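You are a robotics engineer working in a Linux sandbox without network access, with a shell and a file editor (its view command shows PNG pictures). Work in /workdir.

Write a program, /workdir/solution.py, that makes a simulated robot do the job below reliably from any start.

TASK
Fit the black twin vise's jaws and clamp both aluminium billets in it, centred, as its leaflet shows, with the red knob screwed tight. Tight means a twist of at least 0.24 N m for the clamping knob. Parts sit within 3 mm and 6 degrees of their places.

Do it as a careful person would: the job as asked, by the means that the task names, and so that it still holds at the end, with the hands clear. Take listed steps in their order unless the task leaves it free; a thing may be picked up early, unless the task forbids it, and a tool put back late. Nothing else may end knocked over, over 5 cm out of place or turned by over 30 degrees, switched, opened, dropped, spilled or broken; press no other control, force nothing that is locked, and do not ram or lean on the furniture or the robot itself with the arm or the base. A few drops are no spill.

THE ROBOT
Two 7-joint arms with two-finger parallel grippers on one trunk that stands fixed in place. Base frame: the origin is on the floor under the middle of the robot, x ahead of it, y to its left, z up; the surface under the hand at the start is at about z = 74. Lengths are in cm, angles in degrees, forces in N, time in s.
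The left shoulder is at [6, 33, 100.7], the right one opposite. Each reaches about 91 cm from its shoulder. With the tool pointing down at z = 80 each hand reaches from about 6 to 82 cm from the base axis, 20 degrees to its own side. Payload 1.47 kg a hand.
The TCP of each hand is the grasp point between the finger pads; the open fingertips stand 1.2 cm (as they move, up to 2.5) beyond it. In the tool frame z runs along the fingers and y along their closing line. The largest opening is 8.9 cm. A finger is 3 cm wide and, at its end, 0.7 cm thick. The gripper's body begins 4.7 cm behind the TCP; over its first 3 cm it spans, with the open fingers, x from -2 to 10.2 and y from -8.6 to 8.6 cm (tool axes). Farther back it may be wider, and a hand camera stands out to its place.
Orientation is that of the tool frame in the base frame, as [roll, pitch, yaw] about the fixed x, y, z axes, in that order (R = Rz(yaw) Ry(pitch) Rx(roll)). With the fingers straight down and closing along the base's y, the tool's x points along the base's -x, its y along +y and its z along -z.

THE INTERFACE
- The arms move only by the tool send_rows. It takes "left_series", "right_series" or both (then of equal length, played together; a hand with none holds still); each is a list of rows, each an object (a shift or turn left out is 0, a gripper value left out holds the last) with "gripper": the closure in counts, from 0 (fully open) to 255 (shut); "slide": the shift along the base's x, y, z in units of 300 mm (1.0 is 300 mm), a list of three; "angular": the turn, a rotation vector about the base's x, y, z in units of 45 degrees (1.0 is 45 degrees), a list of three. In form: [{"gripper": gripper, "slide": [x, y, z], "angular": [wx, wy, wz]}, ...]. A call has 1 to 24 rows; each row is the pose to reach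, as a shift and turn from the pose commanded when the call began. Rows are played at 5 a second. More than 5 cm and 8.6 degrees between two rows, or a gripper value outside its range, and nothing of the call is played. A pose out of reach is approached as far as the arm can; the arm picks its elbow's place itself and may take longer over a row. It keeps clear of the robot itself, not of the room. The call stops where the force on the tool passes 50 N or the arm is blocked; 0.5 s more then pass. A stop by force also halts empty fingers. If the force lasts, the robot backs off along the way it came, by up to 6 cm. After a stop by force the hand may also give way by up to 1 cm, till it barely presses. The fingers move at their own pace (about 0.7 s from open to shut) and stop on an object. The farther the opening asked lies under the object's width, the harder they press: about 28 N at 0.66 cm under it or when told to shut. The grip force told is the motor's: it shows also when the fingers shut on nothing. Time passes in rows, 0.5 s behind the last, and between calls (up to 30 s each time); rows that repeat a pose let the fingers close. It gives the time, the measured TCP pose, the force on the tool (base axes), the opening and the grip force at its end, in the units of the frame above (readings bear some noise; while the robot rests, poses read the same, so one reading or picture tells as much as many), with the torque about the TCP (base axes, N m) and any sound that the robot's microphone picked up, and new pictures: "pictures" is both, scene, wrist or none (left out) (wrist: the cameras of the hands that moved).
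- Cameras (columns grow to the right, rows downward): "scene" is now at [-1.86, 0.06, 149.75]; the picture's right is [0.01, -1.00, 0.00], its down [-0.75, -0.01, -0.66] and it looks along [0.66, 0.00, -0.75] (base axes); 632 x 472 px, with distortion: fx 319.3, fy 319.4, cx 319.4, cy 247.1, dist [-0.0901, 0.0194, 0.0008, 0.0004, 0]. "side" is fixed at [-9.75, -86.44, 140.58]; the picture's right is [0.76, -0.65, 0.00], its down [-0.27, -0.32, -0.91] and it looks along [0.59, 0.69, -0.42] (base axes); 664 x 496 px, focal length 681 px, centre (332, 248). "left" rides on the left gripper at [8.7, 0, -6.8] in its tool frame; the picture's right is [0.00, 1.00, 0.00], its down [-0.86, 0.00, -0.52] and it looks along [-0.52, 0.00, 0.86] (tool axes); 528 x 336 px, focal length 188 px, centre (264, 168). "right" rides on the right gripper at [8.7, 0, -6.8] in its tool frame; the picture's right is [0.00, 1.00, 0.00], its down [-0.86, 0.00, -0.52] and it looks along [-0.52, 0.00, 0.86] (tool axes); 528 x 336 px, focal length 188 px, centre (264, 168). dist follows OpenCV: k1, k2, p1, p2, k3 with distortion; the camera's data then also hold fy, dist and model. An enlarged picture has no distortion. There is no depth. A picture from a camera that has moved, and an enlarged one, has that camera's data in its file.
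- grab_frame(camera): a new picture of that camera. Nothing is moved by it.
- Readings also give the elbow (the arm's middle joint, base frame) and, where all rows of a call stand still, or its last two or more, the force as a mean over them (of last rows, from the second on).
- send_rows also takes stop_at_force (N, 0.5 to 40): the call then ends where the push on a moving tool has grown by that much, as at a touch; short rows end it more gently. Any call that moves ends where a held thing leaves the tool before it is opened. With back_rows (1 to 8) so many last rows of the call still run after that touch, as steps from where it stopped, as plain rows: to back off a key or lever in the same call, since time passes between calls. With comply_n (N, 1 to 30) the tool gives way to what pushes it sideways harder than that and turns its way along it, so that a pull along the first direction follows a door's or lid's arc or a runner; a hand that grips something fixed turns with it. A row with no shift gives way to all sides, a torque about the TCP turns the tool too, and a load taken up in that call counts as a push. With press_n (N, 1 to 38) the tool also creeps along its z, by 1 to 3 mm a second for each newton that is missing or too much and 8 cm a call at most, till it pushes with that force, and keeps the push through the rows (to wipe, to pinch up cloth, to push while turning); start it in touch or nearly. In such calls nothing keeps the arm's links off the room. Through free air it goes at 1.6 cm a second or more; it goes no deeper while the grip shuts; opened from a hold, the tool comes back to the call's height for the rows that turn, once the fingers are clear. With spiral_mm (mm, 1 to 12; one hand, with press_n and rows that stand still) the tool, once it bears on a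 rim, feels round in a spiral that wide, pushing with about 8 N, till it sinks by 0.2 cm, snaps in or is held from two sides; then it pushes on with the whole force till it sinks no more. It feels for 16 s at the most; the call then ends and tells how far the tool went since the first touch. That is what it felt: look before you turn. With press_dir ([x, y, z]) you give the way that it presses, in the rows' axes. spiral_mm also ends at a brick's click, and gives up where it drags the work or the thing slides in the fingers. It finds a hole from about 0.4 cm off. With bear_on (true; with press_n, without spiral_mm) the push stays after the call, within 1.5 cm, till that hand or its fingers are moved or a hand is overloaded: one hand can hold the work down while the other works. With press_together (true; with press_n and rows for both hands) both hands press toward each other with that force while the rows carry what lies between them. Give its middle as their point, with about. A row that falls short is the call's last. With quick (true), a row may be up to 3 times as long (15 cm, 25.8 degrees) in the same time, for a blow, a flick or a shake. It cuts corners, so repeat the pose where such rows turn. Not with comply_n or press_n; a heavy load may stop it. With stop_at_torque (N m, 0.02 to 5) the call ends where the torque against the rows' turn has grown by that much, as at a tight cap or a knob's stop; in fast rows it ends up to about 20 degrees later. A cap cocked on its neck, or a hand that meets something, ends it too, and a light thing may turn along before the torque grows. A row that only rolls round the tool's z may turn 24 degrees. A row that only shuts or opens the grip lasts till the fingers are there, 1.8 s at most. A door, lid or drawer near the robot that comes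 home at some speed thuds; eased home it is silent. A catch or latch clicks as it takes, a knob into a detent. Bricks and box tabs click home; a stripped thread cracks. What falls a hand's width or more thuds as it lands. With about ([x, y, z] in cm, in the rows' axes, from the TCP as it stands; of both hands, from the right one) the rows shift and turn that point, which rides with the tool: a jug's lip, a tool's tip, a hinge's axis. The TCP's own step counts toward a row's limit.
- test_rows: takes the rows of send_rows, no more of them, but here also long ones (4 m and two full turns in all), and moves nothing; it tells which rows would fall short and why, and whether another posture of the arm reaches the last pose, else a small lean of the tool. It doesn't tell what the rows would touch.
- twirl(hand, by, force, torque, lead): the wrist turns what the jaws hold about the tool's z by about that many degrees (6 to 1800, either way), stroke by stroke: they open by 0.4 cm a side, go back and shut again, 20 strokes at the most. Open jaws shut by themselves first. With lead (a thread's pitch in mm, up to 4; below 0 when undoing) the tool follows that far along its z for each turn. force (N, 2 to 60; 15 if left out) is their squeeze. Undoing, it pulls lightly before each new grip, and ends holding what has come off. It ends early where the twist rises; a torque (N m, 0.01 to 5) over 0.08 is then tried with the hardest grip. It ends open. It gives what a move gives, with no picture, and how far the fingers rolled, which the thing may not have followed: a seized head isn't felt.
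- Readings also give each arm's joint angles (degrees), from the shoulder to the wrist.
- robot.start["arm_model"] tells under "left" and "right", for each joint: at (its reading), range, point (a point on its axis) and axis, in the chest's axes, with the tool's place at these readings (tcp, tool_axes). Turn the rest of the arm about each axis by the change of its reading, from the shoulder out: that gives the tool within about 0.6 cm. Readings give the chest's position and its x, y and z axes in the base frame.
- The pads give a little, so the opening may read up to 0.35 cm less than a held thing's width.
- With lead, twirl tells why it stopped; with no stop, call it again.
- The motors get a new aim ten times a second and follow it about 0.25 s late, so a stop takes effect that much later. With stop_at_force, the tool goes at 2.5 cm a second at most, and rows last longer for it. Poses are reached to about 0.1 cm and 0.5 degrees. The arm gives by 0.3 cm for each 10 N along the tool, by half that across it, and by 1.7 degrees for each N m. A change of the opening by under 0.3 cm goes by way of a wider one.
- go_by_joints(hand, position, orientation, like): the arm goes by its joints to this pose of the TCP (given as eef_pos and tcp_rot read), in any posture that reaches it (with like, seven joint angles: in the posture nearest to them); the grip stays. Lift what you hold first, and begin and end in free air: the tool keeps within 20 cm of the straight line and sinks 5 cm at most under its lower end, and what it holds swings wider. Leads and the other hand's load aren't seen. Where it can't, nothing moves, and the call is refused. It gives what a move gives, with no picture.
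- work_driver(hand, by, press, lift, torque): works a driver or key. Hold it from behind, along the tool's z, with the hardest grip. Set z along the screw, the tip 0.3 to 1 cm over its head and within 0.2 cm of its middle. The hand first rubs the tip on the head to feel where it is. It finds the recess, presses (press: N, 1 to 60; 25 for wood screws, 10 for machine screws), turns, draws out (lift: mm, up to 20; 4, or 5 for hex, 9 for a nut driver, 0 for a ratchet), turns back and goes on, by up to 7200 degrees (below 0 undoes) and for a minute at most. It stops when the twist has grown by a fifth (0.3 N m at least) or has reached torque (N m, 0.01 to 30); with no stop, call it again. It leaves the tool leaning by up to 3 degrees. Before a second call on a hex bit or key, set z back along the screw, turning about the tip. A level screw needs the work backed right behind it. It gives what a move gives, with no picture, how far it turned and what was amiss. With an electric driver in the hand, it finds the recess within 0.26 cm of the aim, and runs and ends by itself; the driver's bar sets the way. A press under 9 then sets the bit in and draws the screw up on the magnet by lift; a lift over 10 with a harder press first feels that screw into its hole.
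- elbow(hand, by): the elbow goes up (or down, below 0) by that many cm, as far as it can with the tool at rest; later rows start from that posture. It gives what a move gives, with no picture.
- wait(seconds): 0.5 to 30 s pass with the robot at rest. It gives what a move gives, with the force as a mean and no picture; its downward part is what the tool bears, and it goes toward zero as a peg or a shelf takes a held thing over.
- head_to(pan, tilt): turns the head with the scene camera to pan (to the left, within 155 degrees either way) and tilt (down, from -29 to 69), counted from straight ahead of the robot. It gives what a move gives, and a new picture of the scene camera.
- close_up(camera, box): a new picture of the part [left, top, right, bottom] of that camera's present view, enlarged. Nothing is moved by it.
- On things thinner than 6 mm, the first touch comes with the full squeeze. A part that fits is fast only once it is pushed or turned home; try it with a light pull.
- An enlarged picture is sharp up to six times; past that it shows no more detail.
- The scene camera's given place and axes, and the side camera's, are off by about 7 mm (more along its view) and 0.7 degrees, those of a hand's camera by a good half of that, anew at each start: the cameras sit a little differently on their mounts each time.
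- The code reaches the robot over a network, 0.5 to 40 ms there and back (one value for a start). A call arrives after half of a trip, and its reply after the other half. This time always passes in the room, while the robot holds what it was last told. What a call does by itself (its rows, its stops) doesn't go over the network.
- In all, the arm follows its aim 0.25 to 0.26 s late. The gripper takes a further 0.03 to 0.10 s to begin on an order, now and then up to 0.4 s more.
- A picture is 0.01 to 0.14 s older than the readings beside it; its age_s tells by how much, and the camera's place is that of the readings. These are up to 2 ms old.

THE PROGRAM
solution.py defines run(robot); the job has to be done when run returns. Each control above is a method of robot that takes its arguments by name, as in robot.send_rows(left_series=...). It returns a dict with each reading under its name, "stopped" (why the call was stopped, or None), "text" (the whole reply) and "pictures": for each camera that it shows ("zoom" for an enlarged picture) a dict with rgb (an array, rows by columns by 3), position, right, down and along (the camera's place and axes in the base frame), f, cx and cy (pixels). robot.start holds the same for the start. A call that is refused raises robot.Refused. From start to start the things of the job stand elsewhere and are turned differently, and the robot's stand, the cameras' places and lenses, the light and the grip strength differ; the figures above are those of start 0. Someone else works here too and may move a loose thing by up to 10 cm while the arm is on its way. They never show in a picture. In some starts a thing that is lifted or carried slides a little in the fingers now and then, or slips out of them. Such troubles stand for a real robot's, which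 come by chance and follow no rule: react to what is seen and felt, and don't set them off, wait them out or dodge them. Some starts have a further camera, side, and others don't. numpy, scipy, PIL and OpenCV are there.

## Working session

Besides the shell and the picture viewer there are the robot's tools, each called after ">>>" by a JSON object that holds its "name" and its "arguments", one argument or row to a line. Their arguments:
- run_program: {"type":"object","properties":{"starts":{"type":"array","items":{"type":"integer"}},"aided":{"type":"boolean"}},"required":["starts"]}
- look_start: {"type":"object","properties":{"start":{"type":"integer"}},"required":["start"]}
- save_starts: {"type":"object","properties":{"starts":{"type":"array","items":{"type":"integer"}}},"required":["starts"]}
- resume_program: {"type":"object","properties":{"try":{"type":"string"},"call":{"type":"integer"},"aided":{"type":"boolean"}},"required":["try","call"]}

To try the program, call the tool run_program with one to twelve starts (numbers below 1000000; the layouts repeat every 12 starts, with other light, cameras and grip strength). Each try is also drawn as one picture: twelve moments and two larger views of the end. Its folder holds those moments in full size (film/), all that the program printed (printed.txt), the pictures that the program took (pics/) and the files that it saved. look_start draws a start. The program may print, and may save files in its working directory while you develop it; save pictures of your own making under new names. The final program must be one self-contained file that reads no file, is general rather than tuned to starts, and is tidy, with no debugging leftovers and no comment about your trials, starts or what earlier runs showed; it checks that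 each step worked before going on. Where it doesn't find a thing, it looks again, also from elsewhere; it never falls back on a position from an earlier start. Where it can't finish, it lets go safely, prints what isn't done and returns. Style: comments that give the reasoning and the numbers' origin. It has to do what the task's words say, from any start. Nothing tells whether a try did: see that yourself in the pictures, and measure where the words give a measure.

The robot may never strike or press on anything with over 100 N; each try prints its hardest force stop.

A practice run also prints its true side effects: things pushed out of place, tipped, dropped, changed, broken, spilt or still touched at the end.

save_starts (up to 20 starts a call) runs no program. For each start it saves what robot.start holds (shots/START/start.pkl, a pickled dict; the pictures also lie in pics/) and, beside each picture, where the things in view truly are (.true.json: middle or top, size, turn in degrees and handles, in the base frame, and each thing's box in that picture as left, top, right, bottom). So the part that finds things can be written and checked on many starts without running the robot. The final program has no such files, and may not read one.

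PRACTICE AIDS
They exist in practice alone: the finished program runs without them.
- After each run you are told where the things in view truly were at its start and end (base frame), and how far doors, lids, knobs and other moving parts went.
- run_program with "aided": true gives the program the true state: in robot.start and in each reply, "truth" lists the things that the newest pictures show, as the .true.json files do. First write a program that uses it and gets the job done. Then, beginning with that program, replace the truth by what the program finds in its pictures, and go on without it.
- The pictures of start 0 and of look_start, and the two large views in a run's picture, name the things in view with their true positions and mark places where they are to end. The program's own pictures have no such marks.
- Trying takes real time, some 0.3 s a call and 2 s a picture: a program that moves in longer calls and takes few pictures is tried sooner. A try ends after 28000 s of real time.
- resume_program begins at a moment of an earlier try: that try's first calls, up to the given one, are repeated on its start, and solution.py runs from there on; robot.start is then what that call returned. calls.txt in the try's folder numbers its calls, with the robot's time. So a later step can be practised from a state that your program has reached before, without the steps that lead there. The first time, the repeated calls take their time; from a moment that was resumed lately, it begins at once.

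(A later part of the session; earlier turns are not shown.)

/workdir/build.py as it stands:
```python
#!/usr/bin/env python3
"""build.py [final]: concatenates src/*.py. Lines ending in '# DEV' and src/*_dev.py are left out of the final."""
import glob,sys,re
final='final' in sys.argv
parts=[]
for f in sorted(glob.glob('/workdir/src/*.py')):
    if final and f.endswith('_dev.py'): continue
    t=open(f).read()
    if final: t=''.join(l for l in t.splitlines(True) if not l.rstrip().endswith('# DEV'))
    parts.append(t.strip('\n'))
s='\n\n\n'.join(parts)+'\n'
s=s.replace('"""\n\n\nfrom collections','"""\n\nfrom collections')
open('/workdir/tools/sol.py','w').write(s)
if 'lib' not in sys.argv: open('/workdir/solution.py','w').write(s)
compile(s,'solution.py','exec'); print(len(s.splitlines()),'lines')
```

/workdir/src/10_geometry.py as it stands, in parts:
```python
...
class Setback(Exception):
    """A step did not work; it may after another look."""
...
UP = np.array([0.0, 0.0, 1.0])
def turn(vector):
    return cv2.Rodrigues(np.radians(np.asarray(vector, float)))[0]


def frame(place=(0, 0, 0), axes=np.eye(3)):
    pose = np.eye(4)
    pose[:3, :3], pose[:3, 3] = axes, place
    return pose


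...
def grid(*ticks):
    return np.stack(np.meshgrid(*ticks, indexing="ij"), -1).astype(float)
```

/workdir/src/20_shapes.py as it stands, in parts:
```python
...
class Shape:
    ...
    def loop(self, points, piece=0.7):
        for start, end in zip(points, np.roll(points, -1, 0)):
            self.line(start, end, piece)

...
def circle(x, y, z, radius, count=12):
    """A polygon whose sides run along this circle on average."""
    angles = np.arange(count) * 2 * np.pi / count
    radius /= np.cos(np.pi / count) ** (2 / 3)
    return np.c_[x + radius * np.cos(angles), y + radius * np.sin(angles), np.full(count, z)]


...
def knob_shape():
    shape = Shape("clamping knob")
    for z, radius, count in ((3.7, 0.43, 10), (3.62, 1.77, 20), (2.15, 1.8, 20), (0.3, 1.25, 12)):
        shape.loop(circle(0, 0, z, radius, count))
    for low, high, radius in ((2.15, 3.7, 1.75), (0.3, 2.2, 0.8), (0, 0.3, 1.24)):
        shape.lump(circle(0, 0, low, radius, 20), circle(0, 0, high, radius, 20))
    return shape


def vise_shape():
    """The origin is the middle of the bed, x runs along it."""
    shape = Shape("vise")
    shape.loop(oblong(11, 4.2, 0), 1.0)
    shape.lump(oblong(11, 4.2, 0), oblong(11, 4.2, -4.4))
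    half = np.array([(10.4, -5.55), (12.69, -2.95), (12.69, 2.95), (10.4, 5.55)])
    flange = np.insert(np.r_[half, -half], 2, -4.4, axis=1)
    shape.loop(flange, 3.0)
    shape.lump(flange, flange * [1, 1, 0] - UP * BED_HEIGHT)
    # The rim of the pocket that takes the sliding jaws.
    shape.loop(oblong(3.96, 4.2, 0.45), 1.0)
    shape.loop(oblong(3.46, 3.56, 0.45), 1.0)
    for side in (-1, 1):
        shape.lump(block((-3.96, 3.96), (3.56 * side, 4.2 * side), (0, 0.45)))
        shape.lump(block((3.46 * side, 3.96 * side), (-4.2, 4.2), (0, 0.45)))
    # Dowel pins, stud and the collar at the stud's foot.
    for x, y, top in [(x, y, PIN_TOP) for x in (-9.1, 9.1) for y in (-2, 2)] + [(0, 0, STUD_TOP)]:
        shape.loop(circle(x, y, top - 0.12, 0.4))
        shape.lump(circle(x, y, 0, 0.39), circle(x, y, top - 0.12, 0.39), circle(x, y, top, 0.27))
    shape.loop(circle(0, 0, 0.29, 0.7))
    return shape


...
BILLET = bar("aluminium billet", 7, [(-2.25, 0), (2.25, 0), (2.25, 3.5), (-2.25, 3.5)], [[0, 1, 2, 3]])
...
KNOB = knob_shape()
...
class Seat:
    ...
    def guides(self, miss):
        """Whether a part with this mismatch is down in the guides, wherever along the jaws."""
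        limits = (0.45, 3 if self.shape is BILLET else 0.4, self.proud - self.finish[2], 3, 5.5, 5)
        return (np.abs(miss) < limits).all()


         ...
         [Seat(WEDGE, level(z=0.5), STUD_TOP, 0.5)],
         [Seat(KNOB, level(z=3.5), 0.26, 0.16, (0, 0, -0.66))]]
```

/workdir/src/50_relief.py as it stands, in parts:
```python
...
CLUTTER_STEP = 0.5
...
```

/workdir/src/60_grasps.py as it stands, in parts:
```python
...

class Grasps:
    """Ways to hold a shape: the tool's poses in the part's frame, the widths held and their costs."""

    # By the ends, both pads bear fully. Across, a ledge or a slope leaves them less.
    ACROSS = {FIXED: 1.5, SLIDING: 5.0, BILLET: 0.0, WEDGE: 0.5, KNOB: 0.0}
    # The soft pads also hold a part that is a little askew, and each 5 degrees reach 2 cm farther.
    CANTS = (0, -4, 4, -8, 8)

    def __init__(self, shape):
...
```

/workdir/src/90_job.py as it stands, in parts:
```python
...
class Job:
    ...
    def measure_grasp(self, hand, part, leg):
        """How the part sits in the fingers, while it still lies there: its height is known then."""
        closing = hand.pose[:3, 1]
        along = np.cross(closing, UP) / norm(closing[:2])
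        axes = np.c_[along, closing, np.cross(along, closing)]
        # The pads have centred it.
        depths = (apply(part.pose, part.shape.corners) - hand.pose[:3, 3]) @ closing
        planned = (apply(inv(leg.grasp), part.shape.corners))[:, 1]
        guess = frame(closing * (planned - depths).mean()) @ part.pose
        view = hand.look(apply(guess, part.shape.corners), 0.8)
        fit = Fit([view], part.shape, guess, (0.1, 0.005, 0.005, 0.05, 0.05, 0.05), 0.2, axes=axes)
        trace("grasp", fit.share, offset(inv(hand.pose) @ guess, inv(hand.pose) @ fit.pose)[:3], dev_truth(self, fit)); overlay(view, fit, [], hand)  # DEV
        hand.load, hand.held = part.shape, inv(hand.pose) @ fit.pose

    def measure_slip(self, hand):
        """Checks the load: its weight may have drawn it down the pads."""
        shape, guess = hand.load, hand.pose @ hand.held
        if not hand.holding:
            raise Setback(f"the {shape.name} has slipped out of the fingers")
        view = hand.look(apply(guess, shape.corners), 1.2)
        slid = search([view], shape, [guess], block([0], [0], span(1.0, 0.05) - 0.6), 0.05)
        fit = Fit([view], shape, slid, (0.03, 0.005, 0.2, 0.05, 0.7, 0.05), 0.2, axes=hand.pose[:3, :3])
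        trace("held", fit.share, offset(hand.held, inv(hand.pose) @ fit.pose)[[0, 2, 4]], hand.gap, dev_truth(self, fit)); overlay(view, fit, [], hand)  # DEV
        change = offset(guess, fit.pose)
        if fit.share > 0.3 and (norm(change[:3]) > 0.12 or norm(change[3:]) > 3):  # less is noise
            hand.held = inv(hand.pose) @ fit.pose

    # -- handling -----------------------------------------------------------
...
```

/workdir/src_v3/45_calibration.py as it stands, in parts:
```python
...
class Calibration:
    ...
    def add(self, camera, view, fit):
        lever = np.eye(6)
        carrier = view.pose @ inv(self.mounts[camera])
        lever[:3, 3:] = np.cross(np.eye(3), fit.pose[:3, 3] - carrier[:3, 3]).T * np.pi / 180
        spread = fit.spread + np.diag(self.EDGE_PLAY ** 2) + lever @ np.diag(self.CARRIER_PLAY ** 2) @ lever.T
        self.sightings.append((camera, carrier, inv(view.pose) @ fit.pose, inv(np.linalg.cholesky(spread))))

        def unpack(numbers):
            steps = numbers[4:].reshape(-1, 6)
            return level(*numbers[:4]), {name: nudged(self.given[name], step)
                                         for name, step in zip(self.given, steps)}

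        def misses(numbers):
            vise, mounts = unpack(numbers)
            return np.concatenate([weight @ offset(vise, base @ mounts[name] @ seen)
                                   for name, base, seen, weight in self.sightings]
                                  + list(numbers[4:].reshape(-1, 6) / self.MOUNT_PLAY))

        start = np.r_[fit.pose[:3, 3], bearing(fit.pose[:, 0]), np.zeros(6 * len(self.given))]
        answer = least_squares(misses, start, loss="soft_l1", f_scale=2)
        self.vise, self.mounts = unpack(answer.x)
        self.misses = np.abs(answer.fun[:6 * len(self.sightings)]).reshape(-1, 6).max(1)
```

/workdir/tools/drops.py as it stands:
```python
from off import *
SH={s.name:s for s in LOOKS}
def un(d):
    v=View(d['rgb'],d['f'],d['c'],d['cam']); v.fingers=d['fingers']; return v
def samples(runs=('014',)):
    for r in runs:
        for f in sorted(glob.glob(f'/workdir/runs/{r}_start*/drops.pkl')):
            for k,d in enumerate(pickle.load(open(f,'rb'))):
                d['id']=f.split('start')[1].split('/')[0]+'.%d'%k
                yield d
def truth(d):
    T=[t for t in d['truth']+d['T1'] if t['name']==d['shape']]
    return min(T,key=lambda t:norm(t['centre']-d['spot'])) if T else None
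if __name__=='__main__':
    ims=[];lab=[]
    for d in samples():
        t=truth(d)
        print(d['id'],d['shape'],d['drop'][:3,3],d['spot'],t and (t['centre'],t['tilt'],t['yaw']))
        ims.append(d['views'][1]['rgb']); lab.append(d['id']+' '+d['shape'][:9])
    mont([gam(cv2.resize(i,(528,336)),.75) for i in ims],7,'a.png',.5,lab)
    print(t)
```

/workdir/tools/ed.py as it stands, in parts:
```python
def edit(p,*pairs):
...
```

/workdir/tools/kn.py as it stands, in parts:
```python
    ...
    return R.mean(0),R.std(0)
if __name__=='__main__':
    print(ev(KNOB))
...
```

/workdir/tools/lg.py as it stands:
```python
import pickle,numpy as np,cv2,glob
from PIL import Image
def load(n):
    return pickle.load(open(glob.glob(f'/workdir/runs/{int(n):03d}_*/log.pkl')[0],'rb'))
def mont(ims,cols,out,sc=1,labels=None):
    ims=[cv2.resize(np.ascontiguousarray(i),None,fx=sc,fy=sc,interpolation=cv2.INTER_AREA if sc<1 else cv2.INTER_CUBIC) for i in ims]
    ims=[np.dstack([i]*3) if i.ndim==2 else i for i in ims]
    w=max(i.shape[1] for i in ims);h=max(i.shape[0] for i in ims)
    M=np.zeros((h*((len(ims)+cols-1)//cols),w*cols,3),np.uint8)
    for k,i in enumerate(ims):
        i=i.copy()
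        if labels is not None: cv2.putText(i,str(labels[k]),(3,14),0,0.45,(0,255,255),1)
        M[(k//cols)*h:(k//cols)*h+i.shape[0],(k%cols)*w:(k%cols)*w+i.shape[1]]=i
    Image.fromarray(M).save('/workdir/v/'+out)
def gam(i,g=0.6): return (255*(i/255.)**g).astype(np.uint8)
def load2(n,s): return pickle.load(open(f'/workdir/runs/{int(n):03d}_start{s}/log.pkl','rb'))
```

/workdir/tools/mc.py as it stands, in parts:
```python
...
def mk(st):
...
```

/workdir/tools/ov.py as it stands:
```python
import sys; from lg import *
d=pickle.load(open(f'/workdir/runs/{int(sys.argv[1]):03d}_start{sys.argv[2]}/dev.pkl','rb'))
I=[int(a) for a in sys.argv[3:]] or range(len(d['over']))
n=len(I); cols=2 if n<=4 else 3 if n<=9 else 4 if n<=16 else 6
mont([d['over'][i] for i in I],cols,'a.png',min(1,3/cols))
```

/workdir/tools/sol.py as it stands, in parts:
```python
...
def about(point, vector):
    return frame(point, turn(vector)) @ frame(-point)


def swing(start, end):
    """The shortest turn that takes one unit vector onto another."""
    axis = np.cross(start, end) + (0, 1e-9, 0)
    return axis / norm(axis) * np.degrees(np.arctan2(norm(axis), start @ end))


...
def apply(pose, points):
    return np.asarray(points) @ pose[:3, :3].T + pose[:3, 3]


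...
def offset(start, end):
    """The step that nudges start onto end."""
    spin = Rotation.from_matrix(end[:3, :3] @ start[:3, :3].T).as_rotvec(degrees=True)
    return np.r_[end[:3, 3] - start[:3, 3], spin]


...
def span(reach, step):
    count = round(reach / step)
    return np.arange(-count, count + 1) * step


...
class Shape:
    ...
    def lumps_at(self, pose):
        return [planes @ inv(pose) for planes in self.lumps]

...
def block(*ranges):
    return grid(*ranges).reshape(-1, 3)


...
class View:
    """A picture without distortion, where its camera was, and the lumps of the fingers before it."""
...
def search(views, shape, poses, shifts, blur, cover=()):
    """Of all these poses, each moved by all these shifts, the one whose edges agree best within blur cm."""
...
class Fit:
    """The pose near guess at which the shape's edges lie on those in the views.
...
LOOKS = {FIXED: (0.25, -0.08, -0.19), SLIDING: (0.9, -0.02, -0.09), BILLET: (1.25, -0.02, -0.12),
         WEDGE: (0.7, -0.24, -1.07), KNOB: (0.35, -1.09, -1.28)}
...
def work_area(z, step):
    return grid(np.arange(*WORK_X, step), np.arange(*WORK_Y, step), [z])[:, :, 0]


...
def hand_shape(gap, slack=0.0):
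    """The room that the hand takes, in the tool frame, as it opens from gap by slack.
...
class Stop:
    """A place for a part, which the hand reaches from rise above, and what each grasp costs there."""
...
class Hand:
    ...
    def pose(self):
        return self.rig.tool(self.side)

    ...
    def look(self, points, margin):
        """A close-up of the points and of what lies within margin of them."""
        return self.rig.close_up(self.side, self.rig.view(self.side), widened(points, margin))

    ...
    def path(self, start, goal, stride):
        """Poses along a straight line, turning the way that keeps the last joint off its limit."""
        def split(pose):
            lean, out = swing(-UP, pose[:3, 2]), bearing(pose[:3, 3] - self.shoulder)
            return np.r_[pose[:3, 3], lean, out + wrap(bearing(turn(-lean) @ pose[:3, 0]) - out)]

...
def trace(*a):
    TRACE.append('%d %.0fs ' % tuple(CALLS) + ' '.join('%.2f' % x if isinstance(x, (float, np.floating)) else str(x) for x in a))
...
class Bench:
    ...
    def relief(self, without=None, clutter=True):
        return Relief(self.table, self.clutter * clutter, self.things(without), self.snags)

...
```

```bash
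cd /workdir; rm -rf src_v4; cp -r src src_v4; cd tools; cat > k485.py <<'E'
from mc import *
st=pickle.load(open('/workdir/runs/019_start485/dev.pkl','rb'))['state'][-1]
job=mk(st); b=job.bench; part=b.loose[0]; print(part.pose.round(2)); g=job.grasps[KNOB]
for name,rel in (('all',b.relief(part)),('noclutter',b.relief(part,False))):
    for rise in (6,3):
        s=Stop(g,part.pose,rise,rel,SHO); c=s.costs+g.costs
        print(name,rise,np.isfinite(c).sum(1),c.min())
print(len(g.poses),set(g.widths))
cells=work_area(0,CLUTTER_STEP); near=(abs(cells[:,0,0]-84)<8); ny=abs(cells[0,:,1]+4.5)<10
np.set_printoptions(linewidth=250); print(cells[0,ny,1])
for x,row in zip(cells[near,0,0],b.clutter[near][:,ny]): print(x,row.round().astype(int))
E
python3 k485.py; cat ../src/50_relief.py; ls ../runs/019_start485 ../runs/019_start485/film
```

```text
[[-0.71 -0.71 -0.07 83.85]
 [-0.71  0.71 -0.01 -4.54]
 [ 0.05  0.04 -1.   77.68]
 [ 0.    0.    0.    1.  ]]
all 6 [0 0] inf
all 3 [0 0] inf
noclutter 6 [0 0] inf
noclutter 3 [0 0] inf
1640 {np.float64(3.7), np.float64(3.5)}
[-14.  -13.5 -13.  -12.5 -12.  -11.5 -11.  -10.5 -10.   -9.5  -9.   -8.5  -8.   -7.5  -7.   -6.5  -6.   -5.5  -5.   -4.5  -4.   -3.5  -3.   -2.5  -2.   -1.5  -1.   -0.5   0.    0.5   1.    1.5   2.    2.5   3.    3.5   4.    4.5   5. ]
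76.5 [0 0 0 0 0 0 0 0 0 0 0 0 0 0 0 0 0 0 0 0 0 0 0 0 0 0 0 0 0 0 0 0 0 0 0 0 0 0 0]
77.0 [0 0 0 0 0 0 0 0 0 0 0 0 0 0 0 0 0 0 0 0 0 0 0 0 0 0 0 0 0 0 0 0 0 0 0 0 0 0 0]
77.5 [0 0 0 0 0 0 0 0 0 0 0 0 0 0 0 0 0 0 0 0 0 0 0 0 0 0 0 0 0 0 0 0 0 0 0 0 0 0 0]
78.0 [0 0 0 0 0 0 0 0 0 0 0 0 0 0 0 0 0 0 0 0 0 0 0 0 0 0 0 0 0 0 0 0 0 0 0 0 0 0 0]
78.5 [0 0 0 0 0 0 0 0 0 0 0 0 0 0 0 0 0 0 0 0 0 0 0 0 0 0 0 0 0 0 0 0 0 0 0 0 0 0 0]
79.0 [0 0 0 0 0 0 0 0 0 0 0 0 0 0 0 0 0 0 0 0 0 0 0 0 0 0 0 0 0 0 0 0 0 0 0 0 0 0 0]
79.5 [0 0 0 0 0 0 0 0 0 0 0 0 0 0 0 0 0 0 0 0 0 0 0 0 0 0 0 0 0 0 0 0 0 0 0 0 0 0 0]
80.0 [0 0 0 0 0 0 0 0 0 0 0 0 0 0 0 0 0 0 0 0 0 0 0 0 0 0 0 0 0 0 0 0 0 0 0 0 0 0 0]
80.5 [0 0 0 0 0 0 0 0 0 0 0 0 0 0 0 0 0 0 0 0 0 0 0 0 0 0 0 0 0 0 0 0 0 0 0 0 0 0 0]
81.0 [0 0 0 0 0 0 0 0 0 0 0 0 0 0 0 0 0 0 0 0 0 0 0 0 0 0 0 0 0 0 0 0 0 0 0 0 0 0 0]
81.5 [0 0 0 0 0 0 0 0 0 0 0 0 0 0 0 0 0 0 0 0 0 0 0 0 0 0 0 0 0 0 0 0 0 0 0 0 0 0 0]
82.0 [0 0 0 0 0 0 0 0 0 0 0 0 0 0 0 0 0 0 0 0 0 0 0 0 0 0 0 0 0 0 0 0 0 0 0 0 0 0 0]
82.5 [0 0 0 0 0 0 0 0 0 0 0 0 0 0 0 0 0 0 0 0 0 0 0 0 0 0 0 0 0 0 0 0 0 0 0 0 0 0 0]
83.0 [0 0 0 0 0 0 0 0 0 0 0 0 0 0 0 0 0 0 0 0 0 0 0 0 0 0 0 0 0 0 0 0 0 0 0 0 0 0 0]
83.5 [0 0 0 0 0 0 0 0 0 0 0 0 0 0 0 0 0 0 0 0 0 0 0 0 0 0 0 0 0 0 0 0 0 0 0 0 0 0 0]
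84.0 [0 0 0 0 0 0 0 0 0 0 0 0 0 0 0 0 0 0 0 0 0 0 0 0 0 0 0 0 0 0 0 0 0 0 0 0 0 0 0]
84.5 [0 0 0 0 0 0 0 0 0 0 0 0 0 0 0 0 0 0 0 0 0 0 0 0 0 0 0 0 0 0 0 0 0 0 0 0 0 0 0]
85.0 [0 0 0 0 0 0 0 0 0 0 0 0 0 0 0 0 0 0 0 0 0 0 0 0 0 0 0 0 0 0 0 0 0 0 0 0 0 0 0]
85.5 [0 0 0 0 0 0 0 0 0 0 0 0 0 0 0 0 0 0 0 0 0 0 0 0 0 0 0 0 0 0 0 0 0 0 0 0 0 0 0]
86.0 [0 0 0 0 0 0 0 0 0 0 0 0 0 0 0 0 0 0 0 0 0 0 0 0 0 0 0 0 0 0 0 0 0 0 0 0 0 0 0]
86.5 [0 0 0 0 0 0 0 0 0 0 0 0 0 0 0 0 0 0 0 0 0 0 0 0 0 0 0 0 0 0 0 0 0 0 0 0 0 0 0]
87.0 [0 0 0 0 0 0 0 0 0 0 0 0 0 0 0 0 0 0 0 0 0 0 0 0 0 0 0 0 0 0 0 0 0 0 0 0 0 0 0]
87.5 [0 0 0 0 0 0 0 0 0 0 0 0 0 0 0 4 4 4 4 4 4 4 4 4 4 4 8 8 8 6 6 6 6 6 6 6 6 6 4]
88.0 [ 4  4  4  4  4  4  4  4  4  4  4  4  4  4  4  5  5  5  5  5  5  5  5  5  5  5 10  8  8  8  8  8  8  8  8  8  8  8  5]
88.5 [ 5  5  5  5  5  5  5  5  5  5  5  5  5  5  5  6  6  6  6  6  6  6  6  6  6  6 10 10 10  8  8  8  8  8  8  8  8  8  6]
89.0 [ 6  6  6  6  6  6  6  6  6  6  6  6  6  6  6  7  7  7  7  7  7  7  7  7  7  7 12 10 10 10 10 10 10 10 10 10 10 10  7]
89.5 [ 7  7  7  7  7  7  7  7  7  7  7  7  7  7  7  8  8  8  8  8  8  8  8  8  8  8 12 12 12 10 10 10 10 10 10 10 10 10  8]
90.0 [ 8  8  8  8  8  8  8  8  8  8  8  8  8  8  8  9  9  9  9  9  9  9  9  9  9  9 14 12 12 12 12 12 12 12 12 12 12 12  9]
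90.5 [ 9  9  9  9  9  9  9  9  9  9  9  9  9  9  9 10 10 10 10 10 10 10 10 10 10 10 14 14 14 12 12 12 12 12 12 12 12 12 10]
91.0 [10 10 10 10 10 10 10 10 10 10 10 10 10 10 10 11 11 11 11 11 11 11 11 11 11 11 16 14 14 14 14 14 14 14 14 14 14 14 11]
91.5 [11 11 11 11 11 11 11 11 11 11 11 11 11 11 11 12 12 12 12 12 12 12 12 12 12 12 16 16 16 14 14 14 14 14 14 14 14 14 12]
# ---------------------------------------------------------------------------
# What is in the way: the height of everything on the table
# ---------------------------------------------------------------------------

CLUTTER_STEP = 0.5


def table_hues(view, bed, table):
    """The hues, beside the bed's, that cover a twentieth or more of the table near the robot."""
    cells = work_area(table, CLUTTER_STEP)
    near = view.shows(view.pixels(cells)) & (cells[..., 0] < np.mean(WORK_X))
    hues, found = (colours(view, cells) - bed)[near][:, 1:], []
    rest = hues
    while len(rest):
        tree = cKDTree(rest)
        counts = tree.query_ball_point(rest[::20], 0.05, return_length=True)
        if counts.max() < len(hues) / 20:
            break
        found.append(np.median(rest[tree.query_ball_point(rest[::20][counts.argmax()], 0.05)], 0))
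        rest = rest[norm(rest - found[-1], axis=1) > 0.12]
    return found


def bare_table(view, bed, hues):
    """Where the picture shows bare table, lit or shaded."""
    shades = log_colours(view.smooth) - bed
    bare = np.zeros(shades.shape[:2], bool)
    for hue in hues:
        bare |= (norm(shades[..., 1:] - hue, axis=-1) < 0.15) & (shades[..., 0] > -0.1)
    return cv2.morphologyEx(bare.astype(np.float32), cv2.MORPH_OPEN, np.ones((3, 3)))


def carve_clutter(views, masks, table, known):
    """How high other things than the known may stand: up to where a view looks past them at the table."""
    cells = work_area(table, CLUTTER_STEP)
    heights = np.zeros(cells.shape[:2], np.float32)
    taken = Relief(table, heights, known).lack(cells[:, :, None], 0.9) < 0.1
    for height in np.arange(0.5, 27):  # the leaflet, the tallest thing, is 27 cm high
        for view, mask in zip(views, masks):
            pixels = view.pixels(cells[taken] + UP * height)
            spots = np.clip(pixels.round(), 0, view.size - 1).astype(int)
            taken[taken] = ~(view.shows(pixels) & (mask[spots[:, 1], spots[:, 0]] > 0))
        heights[taken] = height + 1
    # Specks are grain; gaps come from glints and print in the table's colour.
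    heights = ndimage.grey_closing(heights * ndimage.binary_opening(heights > 0, np.ones((3, 3))), 9)
    # No view gets past the leaflets, but they lean back from their feet by 1 in 2.
    for before, row in zip(heights, heights[1:]):
        row[row > 20] = np.minimum(row, np.maximum(before, 3) + 2 * CLUTTER_STEP)[row > 20]
    return heights


class Relief:
    """A height map of the clutter and of things with known shapes, given as (shape, pose).

    Snags are tool poses that looked clear, but at which a grasp has failed.
    """

    STEP = 0.1
    CORNER = np.array([WORK_X[0], WORK_Y[0]]) - (CLUTTER_STEP - STEP) / 2

    def __init__(self, table, clutter, things, snags=()):
        fine = round(CLUTTER_STEP / self.STEP)
        self.heights = (table + np.kron(clutter, np.ones((fine, fine)))).astype(np.float32)
        self.snags, self.grown = snags, {}
        for shape, pose in things:
            for hull, planes in zip(shape.hulls, shape.lumps_at(pose)):
                self.stamp(apply(pose, hull.points), planes)

    def cells(self, points):
        return tuple(np.clip((points[..., k] - float(self.CORNER[k])) / self.STEP + 0.5, 0,
                             self.heights.shape[k] - 1).astype(np.int32) for k in (0, 1))

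    def stamp(self, corners, planes):
        rows, columns = (np.arange(ticks.min(), ticks.max() + 1) for ticks in self.cells(corners))
        places = self.CORNER + self.STEP * grid(rows, columns)
        rise = np.where(np.abs(planes[:, 2]) < 1e-6, 1e-6, planes[:, 2])
        cuts = -(places @ planes[:, :2].T + planes[:, 3]) / rise
        top, bottom = cuts[..., rise > 0].min(-1), cuts[..., rise < 0].max(-1)
        patch = np.ix_(rows, columns)
        self.heights[patch] = np.where(top > bottom, np.maximum(top, self.heights[patch]), self.heights[patch])

    def lack(self, points, margin):
        """How far each set of points is under the top of something within margin of it."""
        if margin not in self.grown:
            disc = norm(grid(*[span(margin, self.STEP)] * 2), axis=-1) < margin + self.STEP / 2
            self.grown[margin] = cv2.dilate(self.heights, disc.astype(np.uint8))
        return (self.grown[margin][self.cells(points)] - points[..., 2]).max(-1)

    def room(self, points, table):
        """The distance from each point to the nearest thing, or to the rim of the work area."""
        bare = np.pad(self.heights[1:-1, 1:-1] < table + 0.2, 1).astype(np.uint8)
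        return self.STEP * cv2.distanceTransform(bare, cv2.DIST_L2, 5)[self.cells(points)]
../runs/019_start485:
calls.txt
dev.pkl
film
film.png
pics
printed.txt
solution.py
trace.txt

../runs/019_start485/film:
00_0s.png
01_20s.png
02_51s.png
03_75s.png
04_99s.png
05_130s.png
06_165s.png
07_203s.png
08_249s.png
09_299s.png
10_363s.png
11_433s.png
```

```bash
cd /workdir/tools; grep -n -A32 "plan aluminium" ../runs/019_start488/trace.txt | grep -v found | cut -c1-150 | sed -n 1,60p; python3 - <<'E'
from lg import *
d=pickle.load(open(f'/workdir/runs/019_start488/dev.pkl','rb'))
print([(i,k['tag'][:22]) for i,k in enumerate(d['keep']) if k['shape']=='aluminium billet'])
E
```

```text
193:254 291s plan aluminium billet 2.40 1 7.00 10.03 [ 77.54 -21.56  73.98] [67.98 -8.14 81.38] 0.00
194-258 298s close 0.80 [53] [ 0.01  0.05 -0.02  0.02 -0.06 -0.35]
195-260 303s gripped 7.01 [1.4 0.2 1.2] [-0.01 -0.02  0.01  0.16  0.05 -0.01]
196-262 303s grasp 0.59 [-0.05  0.   -0.01] 
197-268 309s held 0.85 [-0.04  0.5  -0.27] 7.01 
198-270 312s down 0 True [ 0.02  0.05  0.03  0.17 -0.17  0.03] [ 0.3  0.  -2.9]
199-274 314s placed 1 aluminium billet 0.89 [-0.01  0.01 -0.07 -0.03  0.33  0.18] 
211:284 320s plan aluminium billet 5.16 0 7.00 10.73 [75.4  14.26 73.98] [68.    2.12 81.38] 0.00
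212-289 328s close 0.92 [61] [-0.2  -0.04 -0.04  0.    0.03  0.08]
213-291 332s gripped 7.12 [0.8 2.  0.2] [-0.   -0.06  0.04  0.26 -0.31  0.1 ]
214-293 332s grasp 0.49 [0.01 0.   0.  ] 
215-299 338s held 0.32 [-0.04  0.36 -0.18] 6.99 
216-301 340s down 0 True [-0.09 -0.12  0.94 -0.42  0.36 -0.05] [-0.1 -0.2 -1.1]
217-304 341s held 0.32 [ 0.02 -0.07  0.1 ] 6.99 
218-306 343s down 0.10 True [ 0.03 -0.02  0.94 -0.13  0.26 -0.11] [ 1.4  0.2 -1.7]
219-309 344s held 0.33 [ 0.02 -0.09  0.07] 6.99 
220-311 346s down -0.10 True [-0.13 -0.18  0.95 -0.13  0.26 -0.11] [-0.2 -0.1 -1.1]
221-314 347s held 0.33 [ 0.02 -0.05  0.24] 6.99 
222-316 350s down 0.20 True [ 0.16 -0.08  0.29 -0.13  0.06 -0.11] [-0.4 -0.4 -2.5]
223-319 351s held 0.33 [ 0.03 -0.08 -0.23] 6.99 
224-321 353s down -0.20 True [-0.28 -0.06  0.97 -0.23  0.06 -0.09] [ 0.5 -0.4 -1.8]
225-324 354s held 0.33 [ 0.03 -0.07 -0.19] 6.99 
226-326 357s down 0.30 True [ 0.18 -0.11  0.3  -0.32 -0.04  0.03] [-1.4  0.1 -1.5]
227-329 358s held 0.35 [ 0.02 -0.11  0.05] 6.99 
228-331 360s down -0.30 True [-0.43 -0.06  0.96 -0.32  0.26  0.03] [ 0.3  0.9 -1.6]
229-332 361s SETBACK the aluminium billet does not go in []
230-336 366s held 0.29 [ 0.01 -0.05  0.04] 6.99 
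242-374 395s placed 4 fixed jaw 0.61 [-0.02  0.01  0.03  0.21  1.51 -0.51] 
243-374 395s placed 4 sliding jaw 0.71 [ 0.04 -0.01  0.13  0.06 -0.23  0.04] 
--
262:403 418s plan aluminium billet 2.30 0 7.00 0.00 [53.   -1.   73.98] [68.    2.12 81.38] 0.00
263-408 426s close 0.91 [60] [ 0.02 -0.14 -0.04  0.01 -0.02 -0.91]
264-410 431s gripped 7.00 [0.1 0.5 0.3] [ 0.03 -0.02  0.01  0.09  0.21  0.11]
265-412 431s grasp 0.59 [-0.01  0.   -0.  ] 
266-416 435s held 0.88 [ 0.04 -0.06 -0.38] 7.00 
267-418 438s down 0 True [-0.07  0.    0.71 -0.02  0.11 -0.19] [ 0.3  1.  -2.9]
268-421 439s held 0.88 [ 0.04 -0.06 -0.36] 7.00 
269-423 442s down 0.10 True [ 0.    0.05 -0.02 -0.02  0.11 -0.19] [-0.2  0.2 -2. ]
270-427 444s placed 1 aluminium billet 0.90 [ 0.    0.11  0.01  0.09 -0.47  0.12] 
273-438 450s plan brass wedge 9.53 0 5.00 20.00 [76.96 21.92 73.98] [67.99 -3.01 80.48] 0.00
274-443 458s close 0.74 [42] [-0.23 -0.04 -0.01 -0.02 -0.    0.11]
275-445 463s gripped 5.02 [ 1.4 -0.9  2. ] [0. 0. 0. 0. 0. 0.]
276-447 463s grasp 0.73 [-0. -0. -0.] 
277-451 470s held 0.85 [-0.01  0.02  0.2 ] 5.02 
278-454 476s down 0 True [ 0.08  0.07 -0.31  0.45  0.12 -0.02] [-0.2  0.1 -1. ]
279-458 479s placed 1 brass wedge 0.81 [-0.05  0.08 -0.35  0.44  2.03  0.52] 
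281-470 486s plan clamping knob 12.96 1 3.50 30.01 [ 86.54 -24.6   73.98] [ 72.   -25.    73.98] 0.00
282-475 494s close 0.73 [28] [-0.03  0.01  0.02 -0.01  0.03 11.97]
283-477 499s gripped 3.80 [-0.4  0.1  0.4] [ 0.   -0.03  0.06 -0.09  0.05 -0.35]
284-479 499s grasp 0.50 [0.01 0.   0.  ] 
285-483 504s held 0.73 [ 0.09 -0.19 -0.65] 3.80 
287-500 516s plan clamping knob 4.41 1 3.50 0.00 [ 72.   -25.    73.98] [67.99 -3.01 83.48] 0.00
288-504 522s close 0.58 [26] [-0.   -0.01  0.01  0.04  0.   -0.  ]
289-506 527s gripped 3.80 [ 0.1 -0.8 -0.3] [-0.04 -0.07 -0.04 -0.14 -0.1   0.  ]
290-508 527s grasp 0.54 [-0.09 -0.   -0.  ] 
291-514 534s held 0.63 [ 0.02 -0.02  0.14] 3.80 
292-516 537s down 0 True [ 0.01 -0.07  0.04  0.15 -0.3   0.22] [-2.9  0.1 -0.4]
293-517 600s twirl 980.00 None [67.97 -3.   88.13] 5.71
294-518 662s twirl 900.00 None [67.96 -3.02 87.82] 5.71
[(19, '258 298s close 0.80 [5'), (20, '262 303s grasp 0.59 [-'), (21, '268 309s held 0.85 [-0'), (22, '274 314s placed 1 alum'), (23, '289 328s close 0.92 [6'), (24, '293 332s grasp 0.49 [0'), (25, '299 338s held 0.32 [-0'), (26, '304 341s held 0.32 [ 0'), (27, '309 344s held 0.33 [ 0'), (28, '314 347s held 0.33 [ 0'), (29, '319 351s held 0.33 [ 0'), (30, '324 354s held 0.33 [ 0'), (31, '329 358s held 0.35 [ 0'), (32, '336 366s held 0.29 [ 0'), (35, '374 395s placed 4 alum'), (39, '408 426s close 0.91 [6'), (40, '412 431s grasp 0.59 [-'), (41, '416 435s held 0.88 [ 0'), (42, '421 439s held 0.88 [ 0'), (43, '427 444s placed 1 alum')]
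```

```bash
cd /workdir/tools; python3 ov.py 19 488 24 25 32 21
```

```text
(no output)
```

View /workdir/v/a.png

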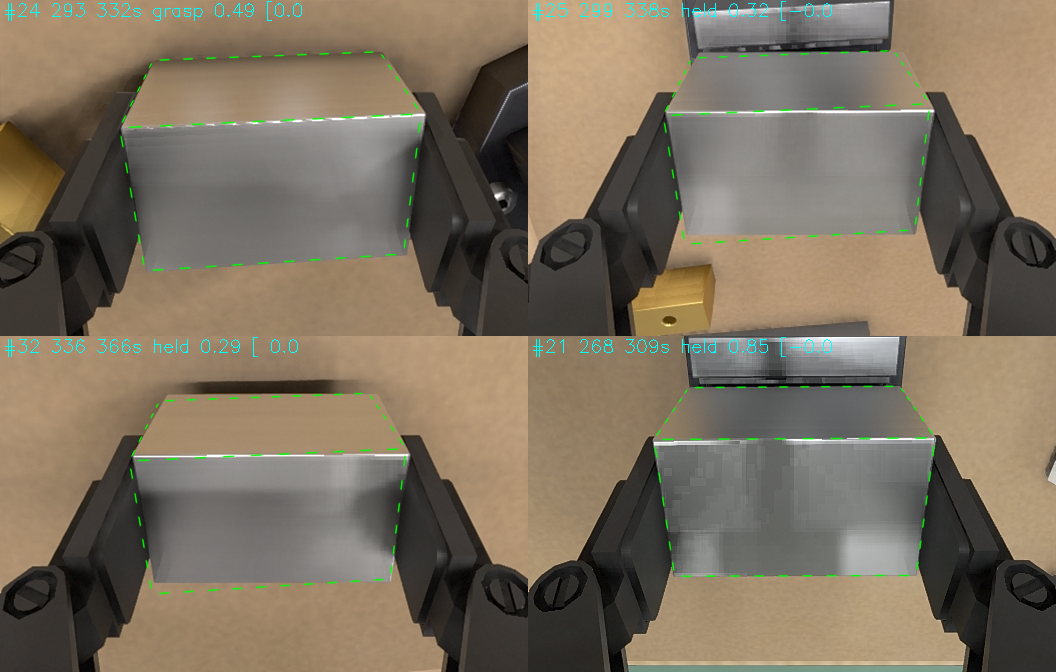

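```bash
cd /workdir/tools; cat > cant.py <<'E'
from lg import *
from sol import *
import re,sys,os
np.set_printoptions(suppress=True,precision=2,linewidth=200)
SH={s.name:s for s in LOOKS}
if not os.path.exists('held.pkl'):
    pickle.dump([(f.split('/')[3],k) for f in sorted(glob.glob(f'/workdir/runs/01[4-9]_*/dev.pkl')) for k in pickle.load(open(f,'rb'))['keep'] if ' held' in k['tag']],open('held.pkl','wb'))
H=pickle.load(open('held.pkl','rb'))
def squared(shape,held):
    axis=held[:3,np.abs(held[1,:3]).argmax()]
    return about(np.zeros(3)+apply(held,shape.middle)*0,swing(axis*np.sign(axis[1]),np.eye(3)[1]))@held
if __name__=='__main__':
  n=0
  for name,k in H:
    shape=SH[k['shape']]; held=inv(k['tool'])@k['args'][0]
    c=np.degrees(np.arccos(min(np.abs(held[1,:3]).max(),1)))
    if c<2: n+=1; continue
    gap=float(k['tag'].split(']')[1].split()[0])
    v=View(k['rgb'],k['f'],k['c'],k['cam'],hand_shape(gap).lumps_at(k['tool'])[:-2])
    out=[]
    for h in (held,squared(shape,held)):
        g=search([v],shape,[k['tool']@h],block([0],[0],span(.5,.05)),.05)
        f=Fit([v],shape,g,(.03,.1,.2,2,.7,.05),.2,axes=k['tool'][:3,:3])
        out.append((round(f.share,2),offset(held,inv(k['tool'])@f.pose)))
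    print(name,k['shape'],k['tag'][:20],round(c,1),*out[0],*out[1])
  print(n)
E
python3 cant.py
```

```text
015_start122 brass wedge 715 1242s held 0.38  3.8 0.71 [ 0.02 -0.15 -0.02  2.43 -0.07 -0.  ] 0.72 [ 0.01 -0.18 -0.01  2.82 -0.05  0.07]
016_start242 brass wedge 443 464s held 0.43 [ 3.8 0.75 [ 0.02 -0.12  0.02  0.54  0.09  0.  ] 0.74 [ 0.01 -0.12  0.02  0.62  0.1  -0.26]
016_start247 sliding jaw 186 205s held 0.73 [ 3.8 0.78 [-0.02 -0.07  0.03 -0.3   0.54 -0.  ] 0.66 [ 0.01 -0.12 -0.05  0.06 -0.2   0.2 ]
016_start248 aluminium billet 294 310s held 0.45 [ 3.9 0.87 [ 0.03  0.19  0.   -1.1  -0.19 -0.  ] 0.89 [ 0.03  0.22  0.   -1.75 -0.14 -0.1 ]
018_start247 sliding jaw 202 236s held 0.75 [ 4.4 0.74 [-0.02 -0.05  0.01  0.09  0.37 -0.  ] 0.69 [-0.02 -0.16  0.03  0.4   0.38  0.13]
018_start362 brass wedge 300 333s held 0.59 [ 4.0 0.83 [ 0.02 -0.16 -0.06  0.15 -0.21  0.  ] 0.83 [ 0.03 -0.18 -0.07  0.48 -0.18  0.05]
018_start368 aluminium billet 299 349s held 0.64 [ 3.7 0.89 [ 0.02  0.1  -0.02  0.02 -0.28  0.  ] 0.89 [ 0.02  0.1  -0.03  0.1  -0.31  0.26]
019_start487 sliding jaw 200 224s held 0.82 [ 4.1 0.83 [-0.02 -0.03  0.01  0.03  0.64 -0.  ] 0.81 [-0.02 -0.18  0.01  0.5   0.6   0.38]
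019_start488 aluminium billet 299 338s held 0.32 [ 3.6 0.49 [ 0.01  0.11  0.1  -0.93  0.15  0.  ] 0.7 [ 0.03  0.21  0.13 -3.45  0.75 -0.01]
019_start488 aluminium billet 304 341s held 0.32 [ 3.6 0.76 [ 0.04  0.18  0.13 -2.73  1.04  0.  ] 0.82 [ 0.03  0.2   0.15 -3.31  1.13 -0.01]
019_start488 aluminium billet 309 344s held 0.33 [ 3.6 0.85 [ 0.05  0.19  0.14 -3.04  1.19  0.  ] 0.81 [ 0.03  0.2   0.15 -3.31  1.12 -0.01]
019_start488 aluminium billet 314 347s held 0.33 [ 3.6 0.87 [ 0.05  0.19  0.14 -3.05  1.2   0.  ] 0.83 [ 0.03  0.2   0.15 -3.31  1.11 -0.01]
019_start488 aluminium billet 319 351s held 0.33 [ 3.6 0.85 [ 0.05  0.19  0.14 -3.04  1.2   0.  ] 0.82 [ 0.03  0.2   0.15 -3.3   1.14 -0.01]
019_start488 aluminium billet 324 354s held 0.33 [ 3.6 0.87 [ 0.05  0.19  0.14 -3.07  1.19  0.  ] 0.84 [ 0.03  0.2   0.15 -3.32  1.13 -0.01]
019_start488 aluminium billet 329 358s held 0.35 [ 3.6 0.58 [ 0.02  0.15  0.13 -2.02  0.61  0.  ] 0.82 [ 0.03  0.2   0.15 -3.32  1.14 -0.01]
019_start488 aluminium billet 336 366s held 0.29 [ 3.6 0.49 [ 0.    0.12  0.07 -0.92  0.33  0.  ] 0.8 [ 0.03  0.21  0.11 -3.33  1.2  -0.01]
349
```

```bash
cd /workdir/tools; python3 - <<'E'
from ed import edit
edit('20_shapes.py',
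 ('((3.7, 0.43, 10), (3.62, 1.77, 20), (2.15, 1.8, 20), (0.3, 1.25, 12))','((3.7, 0.43, 10), (3.7, 1.79, 20), (2.29, 1.86, 20), (0.3, 1.25, 12))'),
 ('((2.15, 3.7, 1.75), (0.3, 2.2, 0.8), (0, 0.3, 1.24))','((2.2, 3.7, 1.75), (0.3, 2.2, 0.8), (0, 0.3, 1.24))'),
 ('''    shape.loop(circle(0, 0, 0.29, 0.7))
''','''    shape.loop(circle(0, 0, 0.29, 0.7))
    shape.edges -= 0.06 * UP  # they are bevelled, and show that much under the faces
'''),
 ('''        limits = (0.45, 3 if self.shape is BILLET else 0.4, self.proud - self.finish[2], 3, 5.5, 5)
''','''        limits = (0.45, 3 if self.shape is BILLET else 0.4, max(self.proud, 0.16) - self.finish[2], 3, 5.5, 5)
'''),
 ('0.26, 0.16, (0, 0, -0.66)','0.26, 0.08, (0, 0, -0.66)'))
edit('60_grasps.py',
 ('''class Grasps:''','''def skew(held):
    """The turn, in the tool frame, that would set a part with this pose square with the pads."""
    axis = held[:3, np.abs(held[1, :3]).argmax()]
    return swing(axis * np.sign(axis[1]), np.eye(3)[1])


class Grasps:'''))
edit('90_job.py',
 ('''        # The pads have centred it.
''','''        # The pads have centred it, or nearly: askew, they bear on its edges.
        loose = 0.005 + 0.04 * norm(skew(inv(leg.grasp)))
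'''),
 ('(0.1, 0.005, 0.005, 0.05, 0.05, 0.05), 0.2, axes=axes)','(0.1, loose, 0.005, 0.05, 0.05, 0.05), 0.2 + loose, axes=axes)'),
 ('    def measure_slip(self, hand):','        trace("held"','''    def measure_slip(self, hand):
        """Checks the load: its weight may have drawn it down the pads, or set it square with them."""
        shape, guess = hand.load, hand.pose @ hand.held
        if not hand.holding:
            raise Setback(f"the {shape.name} has slipped out of the fingers")
        view = hand.look(apply(guess, shape.corners), 1.2)
        squaring = skew(hand.held)
        loose = 0.005 + 0.04 * norm(squaring)
        poses = [hand.pose @ frame(axes=turn(share * squaring)) @ hand.held for share in (0, 0.5, 1)]
        shifts = grid(span(loose, 0.05), span(1.0, 0.05) - 0.6).reshape(-1, 2) @ [hand.pose[:3, 1], UP]
        fit = Fit([view], shape, search([view], shape, poses, shifts, 0.05),
                  (0.03, loose, 0.2, 10 * loose, 0.7, 0.05), 0.2, axes=hand.pose[:3, :3])
'''),
 ('norm(change[3:]) > 3):  # less','norm(change[3:]) > 2):  # less'))
edit('45_calibration.py',('.reshape(-1, 6).max(1)\n','.reshape(-1, 6).max(1)  # DEV\n'))
E
cd ..; sed -n '/def measure_grasp/,/-- handling/p' src/90_job.py; python3 build.py lib; cd tools; cat > cant2.py <<'E'
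from cant import *
import types,sol,collections
job=Job.__new__(Job); R=collections.defaultdict(list)
sol.dev_truth=lambda *a:''
last={}
def ov(v,fit,c,h=None): last['f']=fit
sol.overlay=ov
for name,k in H:
    if name[:3] in('014','015'): continue
    shape=SH[k['shape']]; held=inv(k['tool'])@k['args'][0]
    t=[float(x) for x in re.findall(r'-?\d+\.?\d*',k['tag'].split('held')[1])]
    gap=t[4]
    # undo the earlier search's slide
    fitted=inv(k['tool'])@k['pose']; held=held.copy(); held[0,3]=fitted[0,3]-t[1]; held[2,3]=fitted[2,3]-t[2]
    v=View(k['rgb'],k['f'],k['c'],k['cam'],hand_shape(gap).lumps_at(k['tool'])[:-2])
    hand=types.SimpleNamespace(load=shape,pose=k['tool'],held=held,holding=True,look=lambda *a:v,gap=gap)
    job.measure_slip(hand); f=last['f']; ch=offset(held,inv(k['tool'])@f.pose)
    if norm(skew(held))>2 or hand.held is not held: print(name,shape.name,t[:4],round(f.share,2),ch)
    else: R[shape.name].append(np.r_[f.share,ch])
for s,a in R.items(): print(s,np.min(a,0),np.max(a,0))
E
python3 cant2.py
```

```text
    def measure_grasp(self, hand, part, leg):
        """How the part sits in the fingers, while it still lies there: its height is known then."""
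        closing = hand.pose[:3, 1]
        along = np.cross(closing, UP) / norm(closing[:2])
        axes = np.c_[along, closing, np.cross(along, closing)]
        # The pads have centred it, or nearly: askew, they bear on its edges.
        loose = 0.005 + 0.04 * norm(skew(inv(leg.grasp)))
        depths = (apply(part.pose, part.shape.corners) - hand.pose[:3, 3]) @ closing
        planned = (apply(inv(leg.grasp), part.shape.corners))[:, 1]
        guess = frame(closing * (planned - depths).mean()) @ part.pose
        view = hand.look(apply(guess, part.shape.corners), 0.8)
        fit = Fit([view], part.shape, guess, (0.1, loose, 0.005, 0.05, 0.05, 0.05), 0.2 + loose, axes=axes)
        trace("grasp", fit.share, offset(inv(hand.pose) @ guess, inv(hand.pose) @ fit.pose)[:3], dev_truth(self, fit)); overlay(view, fit, [], hand)  # DEV
        hand.load, hand.held = part.shape, inv(hand.pose) @ fit.pose

    def measure_slip(self, hand):
        """Checks the load: its weight may have drawn it down the pads, or set it square with them."""
        shape, guess = hand.load, hand.pose @ hand.held
        if not hand.holding:
            raise Setback(f"the {shape.name} has slipped out of the fingers")
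        view = hand.look(apply(guess, shape.corners), 1.2)
        squaring = skew(hand.held)
        loose = 0.005 + 0.04 * norm(squaring)
        poses = [hand.pose @ frame(axes=turn(share * squaring)) @ hand.held for share in (0, 0.5, 1)]
        shifts = grid(span(loose, 0.05), span(1.0, 0.05) - 0.6).reshape(-1, 2) @ [hand.pose[:3, 1], UP]
        fit = Fit([view], shape, search([view], shape, poses, shifts, 0.05),
                  (0.03, loose, 0.2, 10 * loose, 0.7, 0.05), 0.2, axes=hand.pose[:3, :3])
        trace("held", fit.share, offset(hand.held, inv(hand.pose) @ fit.pose)[[0, 2, 4]], hand.gap, dev_truth(self, fit)); overlay(view, fit, [], hand)  # DEV
        change = offset(guess, fit.pose)
        if fit.share > 0.3 and (norm(change[:3]) > 0.12 or norm(change[3:]) > 2):  # less is noise
            hand.held = inv(hand.pose) @ fit.pose

    # -- handling -----------------------------------------------------------
1767 lines
016_start242 sliding jaw [0.67, 0.0, 0.2, -0.36] 0.67 [ 0.   -0.    0.2  -0.   -0.35 -0.  ]
016_start242 brass wedge [0.43, 0.01, 0.02, 0.48] 0.75 [ 0.02 -0.12  0.02  0.6   0.09 -0.13]
016_start243 sliding jaw [0.75, -0.0, 0.17, -0.96] 0.75 [-0.   -0.    0.17  0.01 -0.96 -0.  ]
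016_start246 fixed jaw [0.73, -0.0, 0.73, -1.13] 0.73 [-0.   -0.    0.73 -0.05 -1.16  0.05]
016_start247 sliding jaw [0.73, -0.03, 0.08, 0.58] 0.73 [-0.02 -0.08  0.06 -0.04  0.38  0.09]
016_start248 aluminium billet [0.45, 0.01, 0.09, -0.04] 0.87 [ 0.02  0.21  0.06 -1.49 -0.2  -0.05]
016_start249 sliding jaw [0.67, -0.01, 0.35, -0.03] 0.64 [-0.01  0.01  0.35 -0.21 -0.    0.05]
018_start247 sliding jaw [0.75, -0.04, 0.1, 0.66] 0.72 [-0.02 -0.05  0.06  0.1   0.29 -0.  ]
018_start360 fixed jaw [0.66, -0.0, 0.45, 0.62] 0.66 [-0.01  0.01  0.45 -0.33  0.51 -0.09]
018_start360 aluminium billet [0.67, 0.02, -0.15, -0.47] 0.67 [ 0.02 -0.   -0.15  0.   -0.48 -0.  ]
018_start361 aluminium billet [0.82, -0.1, 0.58, -0.77] 0.9 [-0.1   0.01  0.57  0.3  -1.18 -0.18]
018_start361 clamping knob [0.68, 0.02, 0.1, -0.3] 0.54 [ 0.19  0.    0.24 -0.01 -0.15  0.  ]
018_start362 brass wedge [0.59, -0.01, 0.02, 0.88] 0.83 [ 0.02 -0.17 -0.01  0.38 -0.19  0.03]
018_start365 sliding jaw [0.66, 0.01, 0.26, -0.4] 0.7 [ 0.    0.01  0.26  0.08 -0.45 -0.48]
018_start365 aluminium billet [0.9, -0.14, 0.76, -0.55] 0.9 [-0.14  0.01  0.76 -0.07 -0.55  0.01]
018_start368 aluminium billet [0.64, 0.03, -0.03, -0.28] 0.9 [ 0.02  0.1  -0.02  0.   -0.31 -0.  ]
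018_start369 sliding jaw [0.7, -0.01, 0.14, -0.61] 0.7 [-0.01  0.    0.14 -0.05 -0.71 -0.25]
018_start369 aluminium billet [0.8, -0.02, 0.23, -0.0] 0.86 [-0.01 -0.01  0.22  0.09  0.08 -0.15]
018_start370 aluminium billet [0.61, -0.15, 0.47, -0.17] 0.75 [-0.14  0.02  0.46  0.16 -0.12 -0.01]
018_start370 brass wedge [0.71, 0.13, 0.6, -0.19] 0.75 [ 0.13  0.01  0.61  0.   -0.26 -0.15]
018_start371 sliding jaw [0.78, 0.0, 0.17, -0.16] 0.77 [-0.   -0.    0.17 -0.   -0.12 -0.25]
018_start371 brass wedge [0.84, -0.07, 0.25, 0.41] 0.85 [-0.07  0.02  0.25 -0.14  0.42 -0.13]
019_start370 fixed jaw [0.68, -0.11, -0.14, 0.33] 0.71 [-0.11  0.   -0.14  0.16  0.3  -0.01]
019_start370 fixed jaw [0.69, 0.03, 0.35, -0.09] 0.7 [ 0.03 -0.    0.35  0.25 -0.04  0.12]
019_start370 aluminium billet [0.84, 0.03, 0.18, -0.52] 0.84 [ 0.03  0.    0.18  0.02 -0.51 -0.01]
019_start482 aluminium billet [0.77, 0.04, 0.44, -0.48] 0.79 [ 0.04  0.01  0.44  0.02 -0.48  0.  ]
019_start487 sliding jaw [0.7, 0.02, 0.12, -0.57] 0.69 [ 0.02 -0.    0.12 -0.03 -0.57  0.  ]
019_start487 sliding jaw [0.82, -0.03, 0.07, 0.69] 0.83 [-0.02 -0.04  0.05  0.05  0.6   0.  ]
019_start488 fixed jaw [0.6, 0.01, 0.24, 0.26] 0.63 [ 0.01  0.01  0.24 -0.36  0.15  0.21]
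019_start488 aluminium billet [0.85, -0.04, 0.5, -0.27] 0.87 [-0.04 -0.01  0.5   0.15 -0.23  0.03]
019_start488 aluminium billet [0.32, -0.04, 0.36, -0.18] 0.63 [-0.05  0.19  0.44 -3.49  0.7  -0.02]
019_start488 aluminium billet [0.32, 0.02, -0.07, 0.1] 0.82 [ 0.05  0.2   0.05 -3.32  1.13 -0.01]
019_start488 aluminium billet [0.33, 0.02, -0.09, 0.07] 0.81 [ 0.05  0.2   0.05 -3.3   1.11 -0.02]
019_start488 aluminium billet [0.33, 0.02, -0.05, 0.24] 0.82 [ 0.05  0.2   0.05 -3.31  1.1  -0.02]
019_start488 aluminium billet [0.33, 0.03, -0.08, -0.23] 0.8 [ 0.05  0.2   0.05 -3.3   1.11 -0.02]
019_start488 aluminium billet [0.33, 0.03, -0.07, -0.19] 0.84 [ 0.05  0.2   0.05 -3.33  1.13 -0.01]
019_start488 aluminium billet [0.35, 0.02, -0.11, 0.05] 0.82 [ 0.05  0.2   0.05 -3.32  1.14 -0.01]
019_start488 aluminium billet [0.29, 0.01, -0.05, 0.04] 0.79 [ 0.04  0.21  0.06 -3.33  1.19 -0.01]
019_start489 sliding jaw [0.63, 0.01, 0.29, -0.82] 0.63 [ 0.01 -0.    0.29 -0.05 -0.82  0.15]
fixed jaw [ 0.56 -0.04 -0.01 -0.03 -0.15 -1.23 -0.26] [0.83 0.03 0.02 0.05 0.3  1.42 0.29]
sliding jaw [ 0.5  -0.02 -0.02 -0.11 -0.29 -1.85 -0.3 ] [0.83 0.04 0.02 0.1  0.29 0.48 0.43]
aluminium billet [ 0.75 -0.01 -0.02 -0.07 -0.28 -0.72 -0.38] [0.95 0.08 0.03 0.   0.56 0.3  0.34]
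brass wedge [ 0.27 -0.02 -0.02 -0.04 -0.09 -0.35 -0.35] [0.89 0.03 0.03 1.63 0.19 1.11 0.09]
clamping knob [ 0.65 -0.1  -0.02 -0.07 -0.5  -0.53 -0.3 ] [0.91 0.06 0.03 0.04 0.28 0.2  0.35]
```

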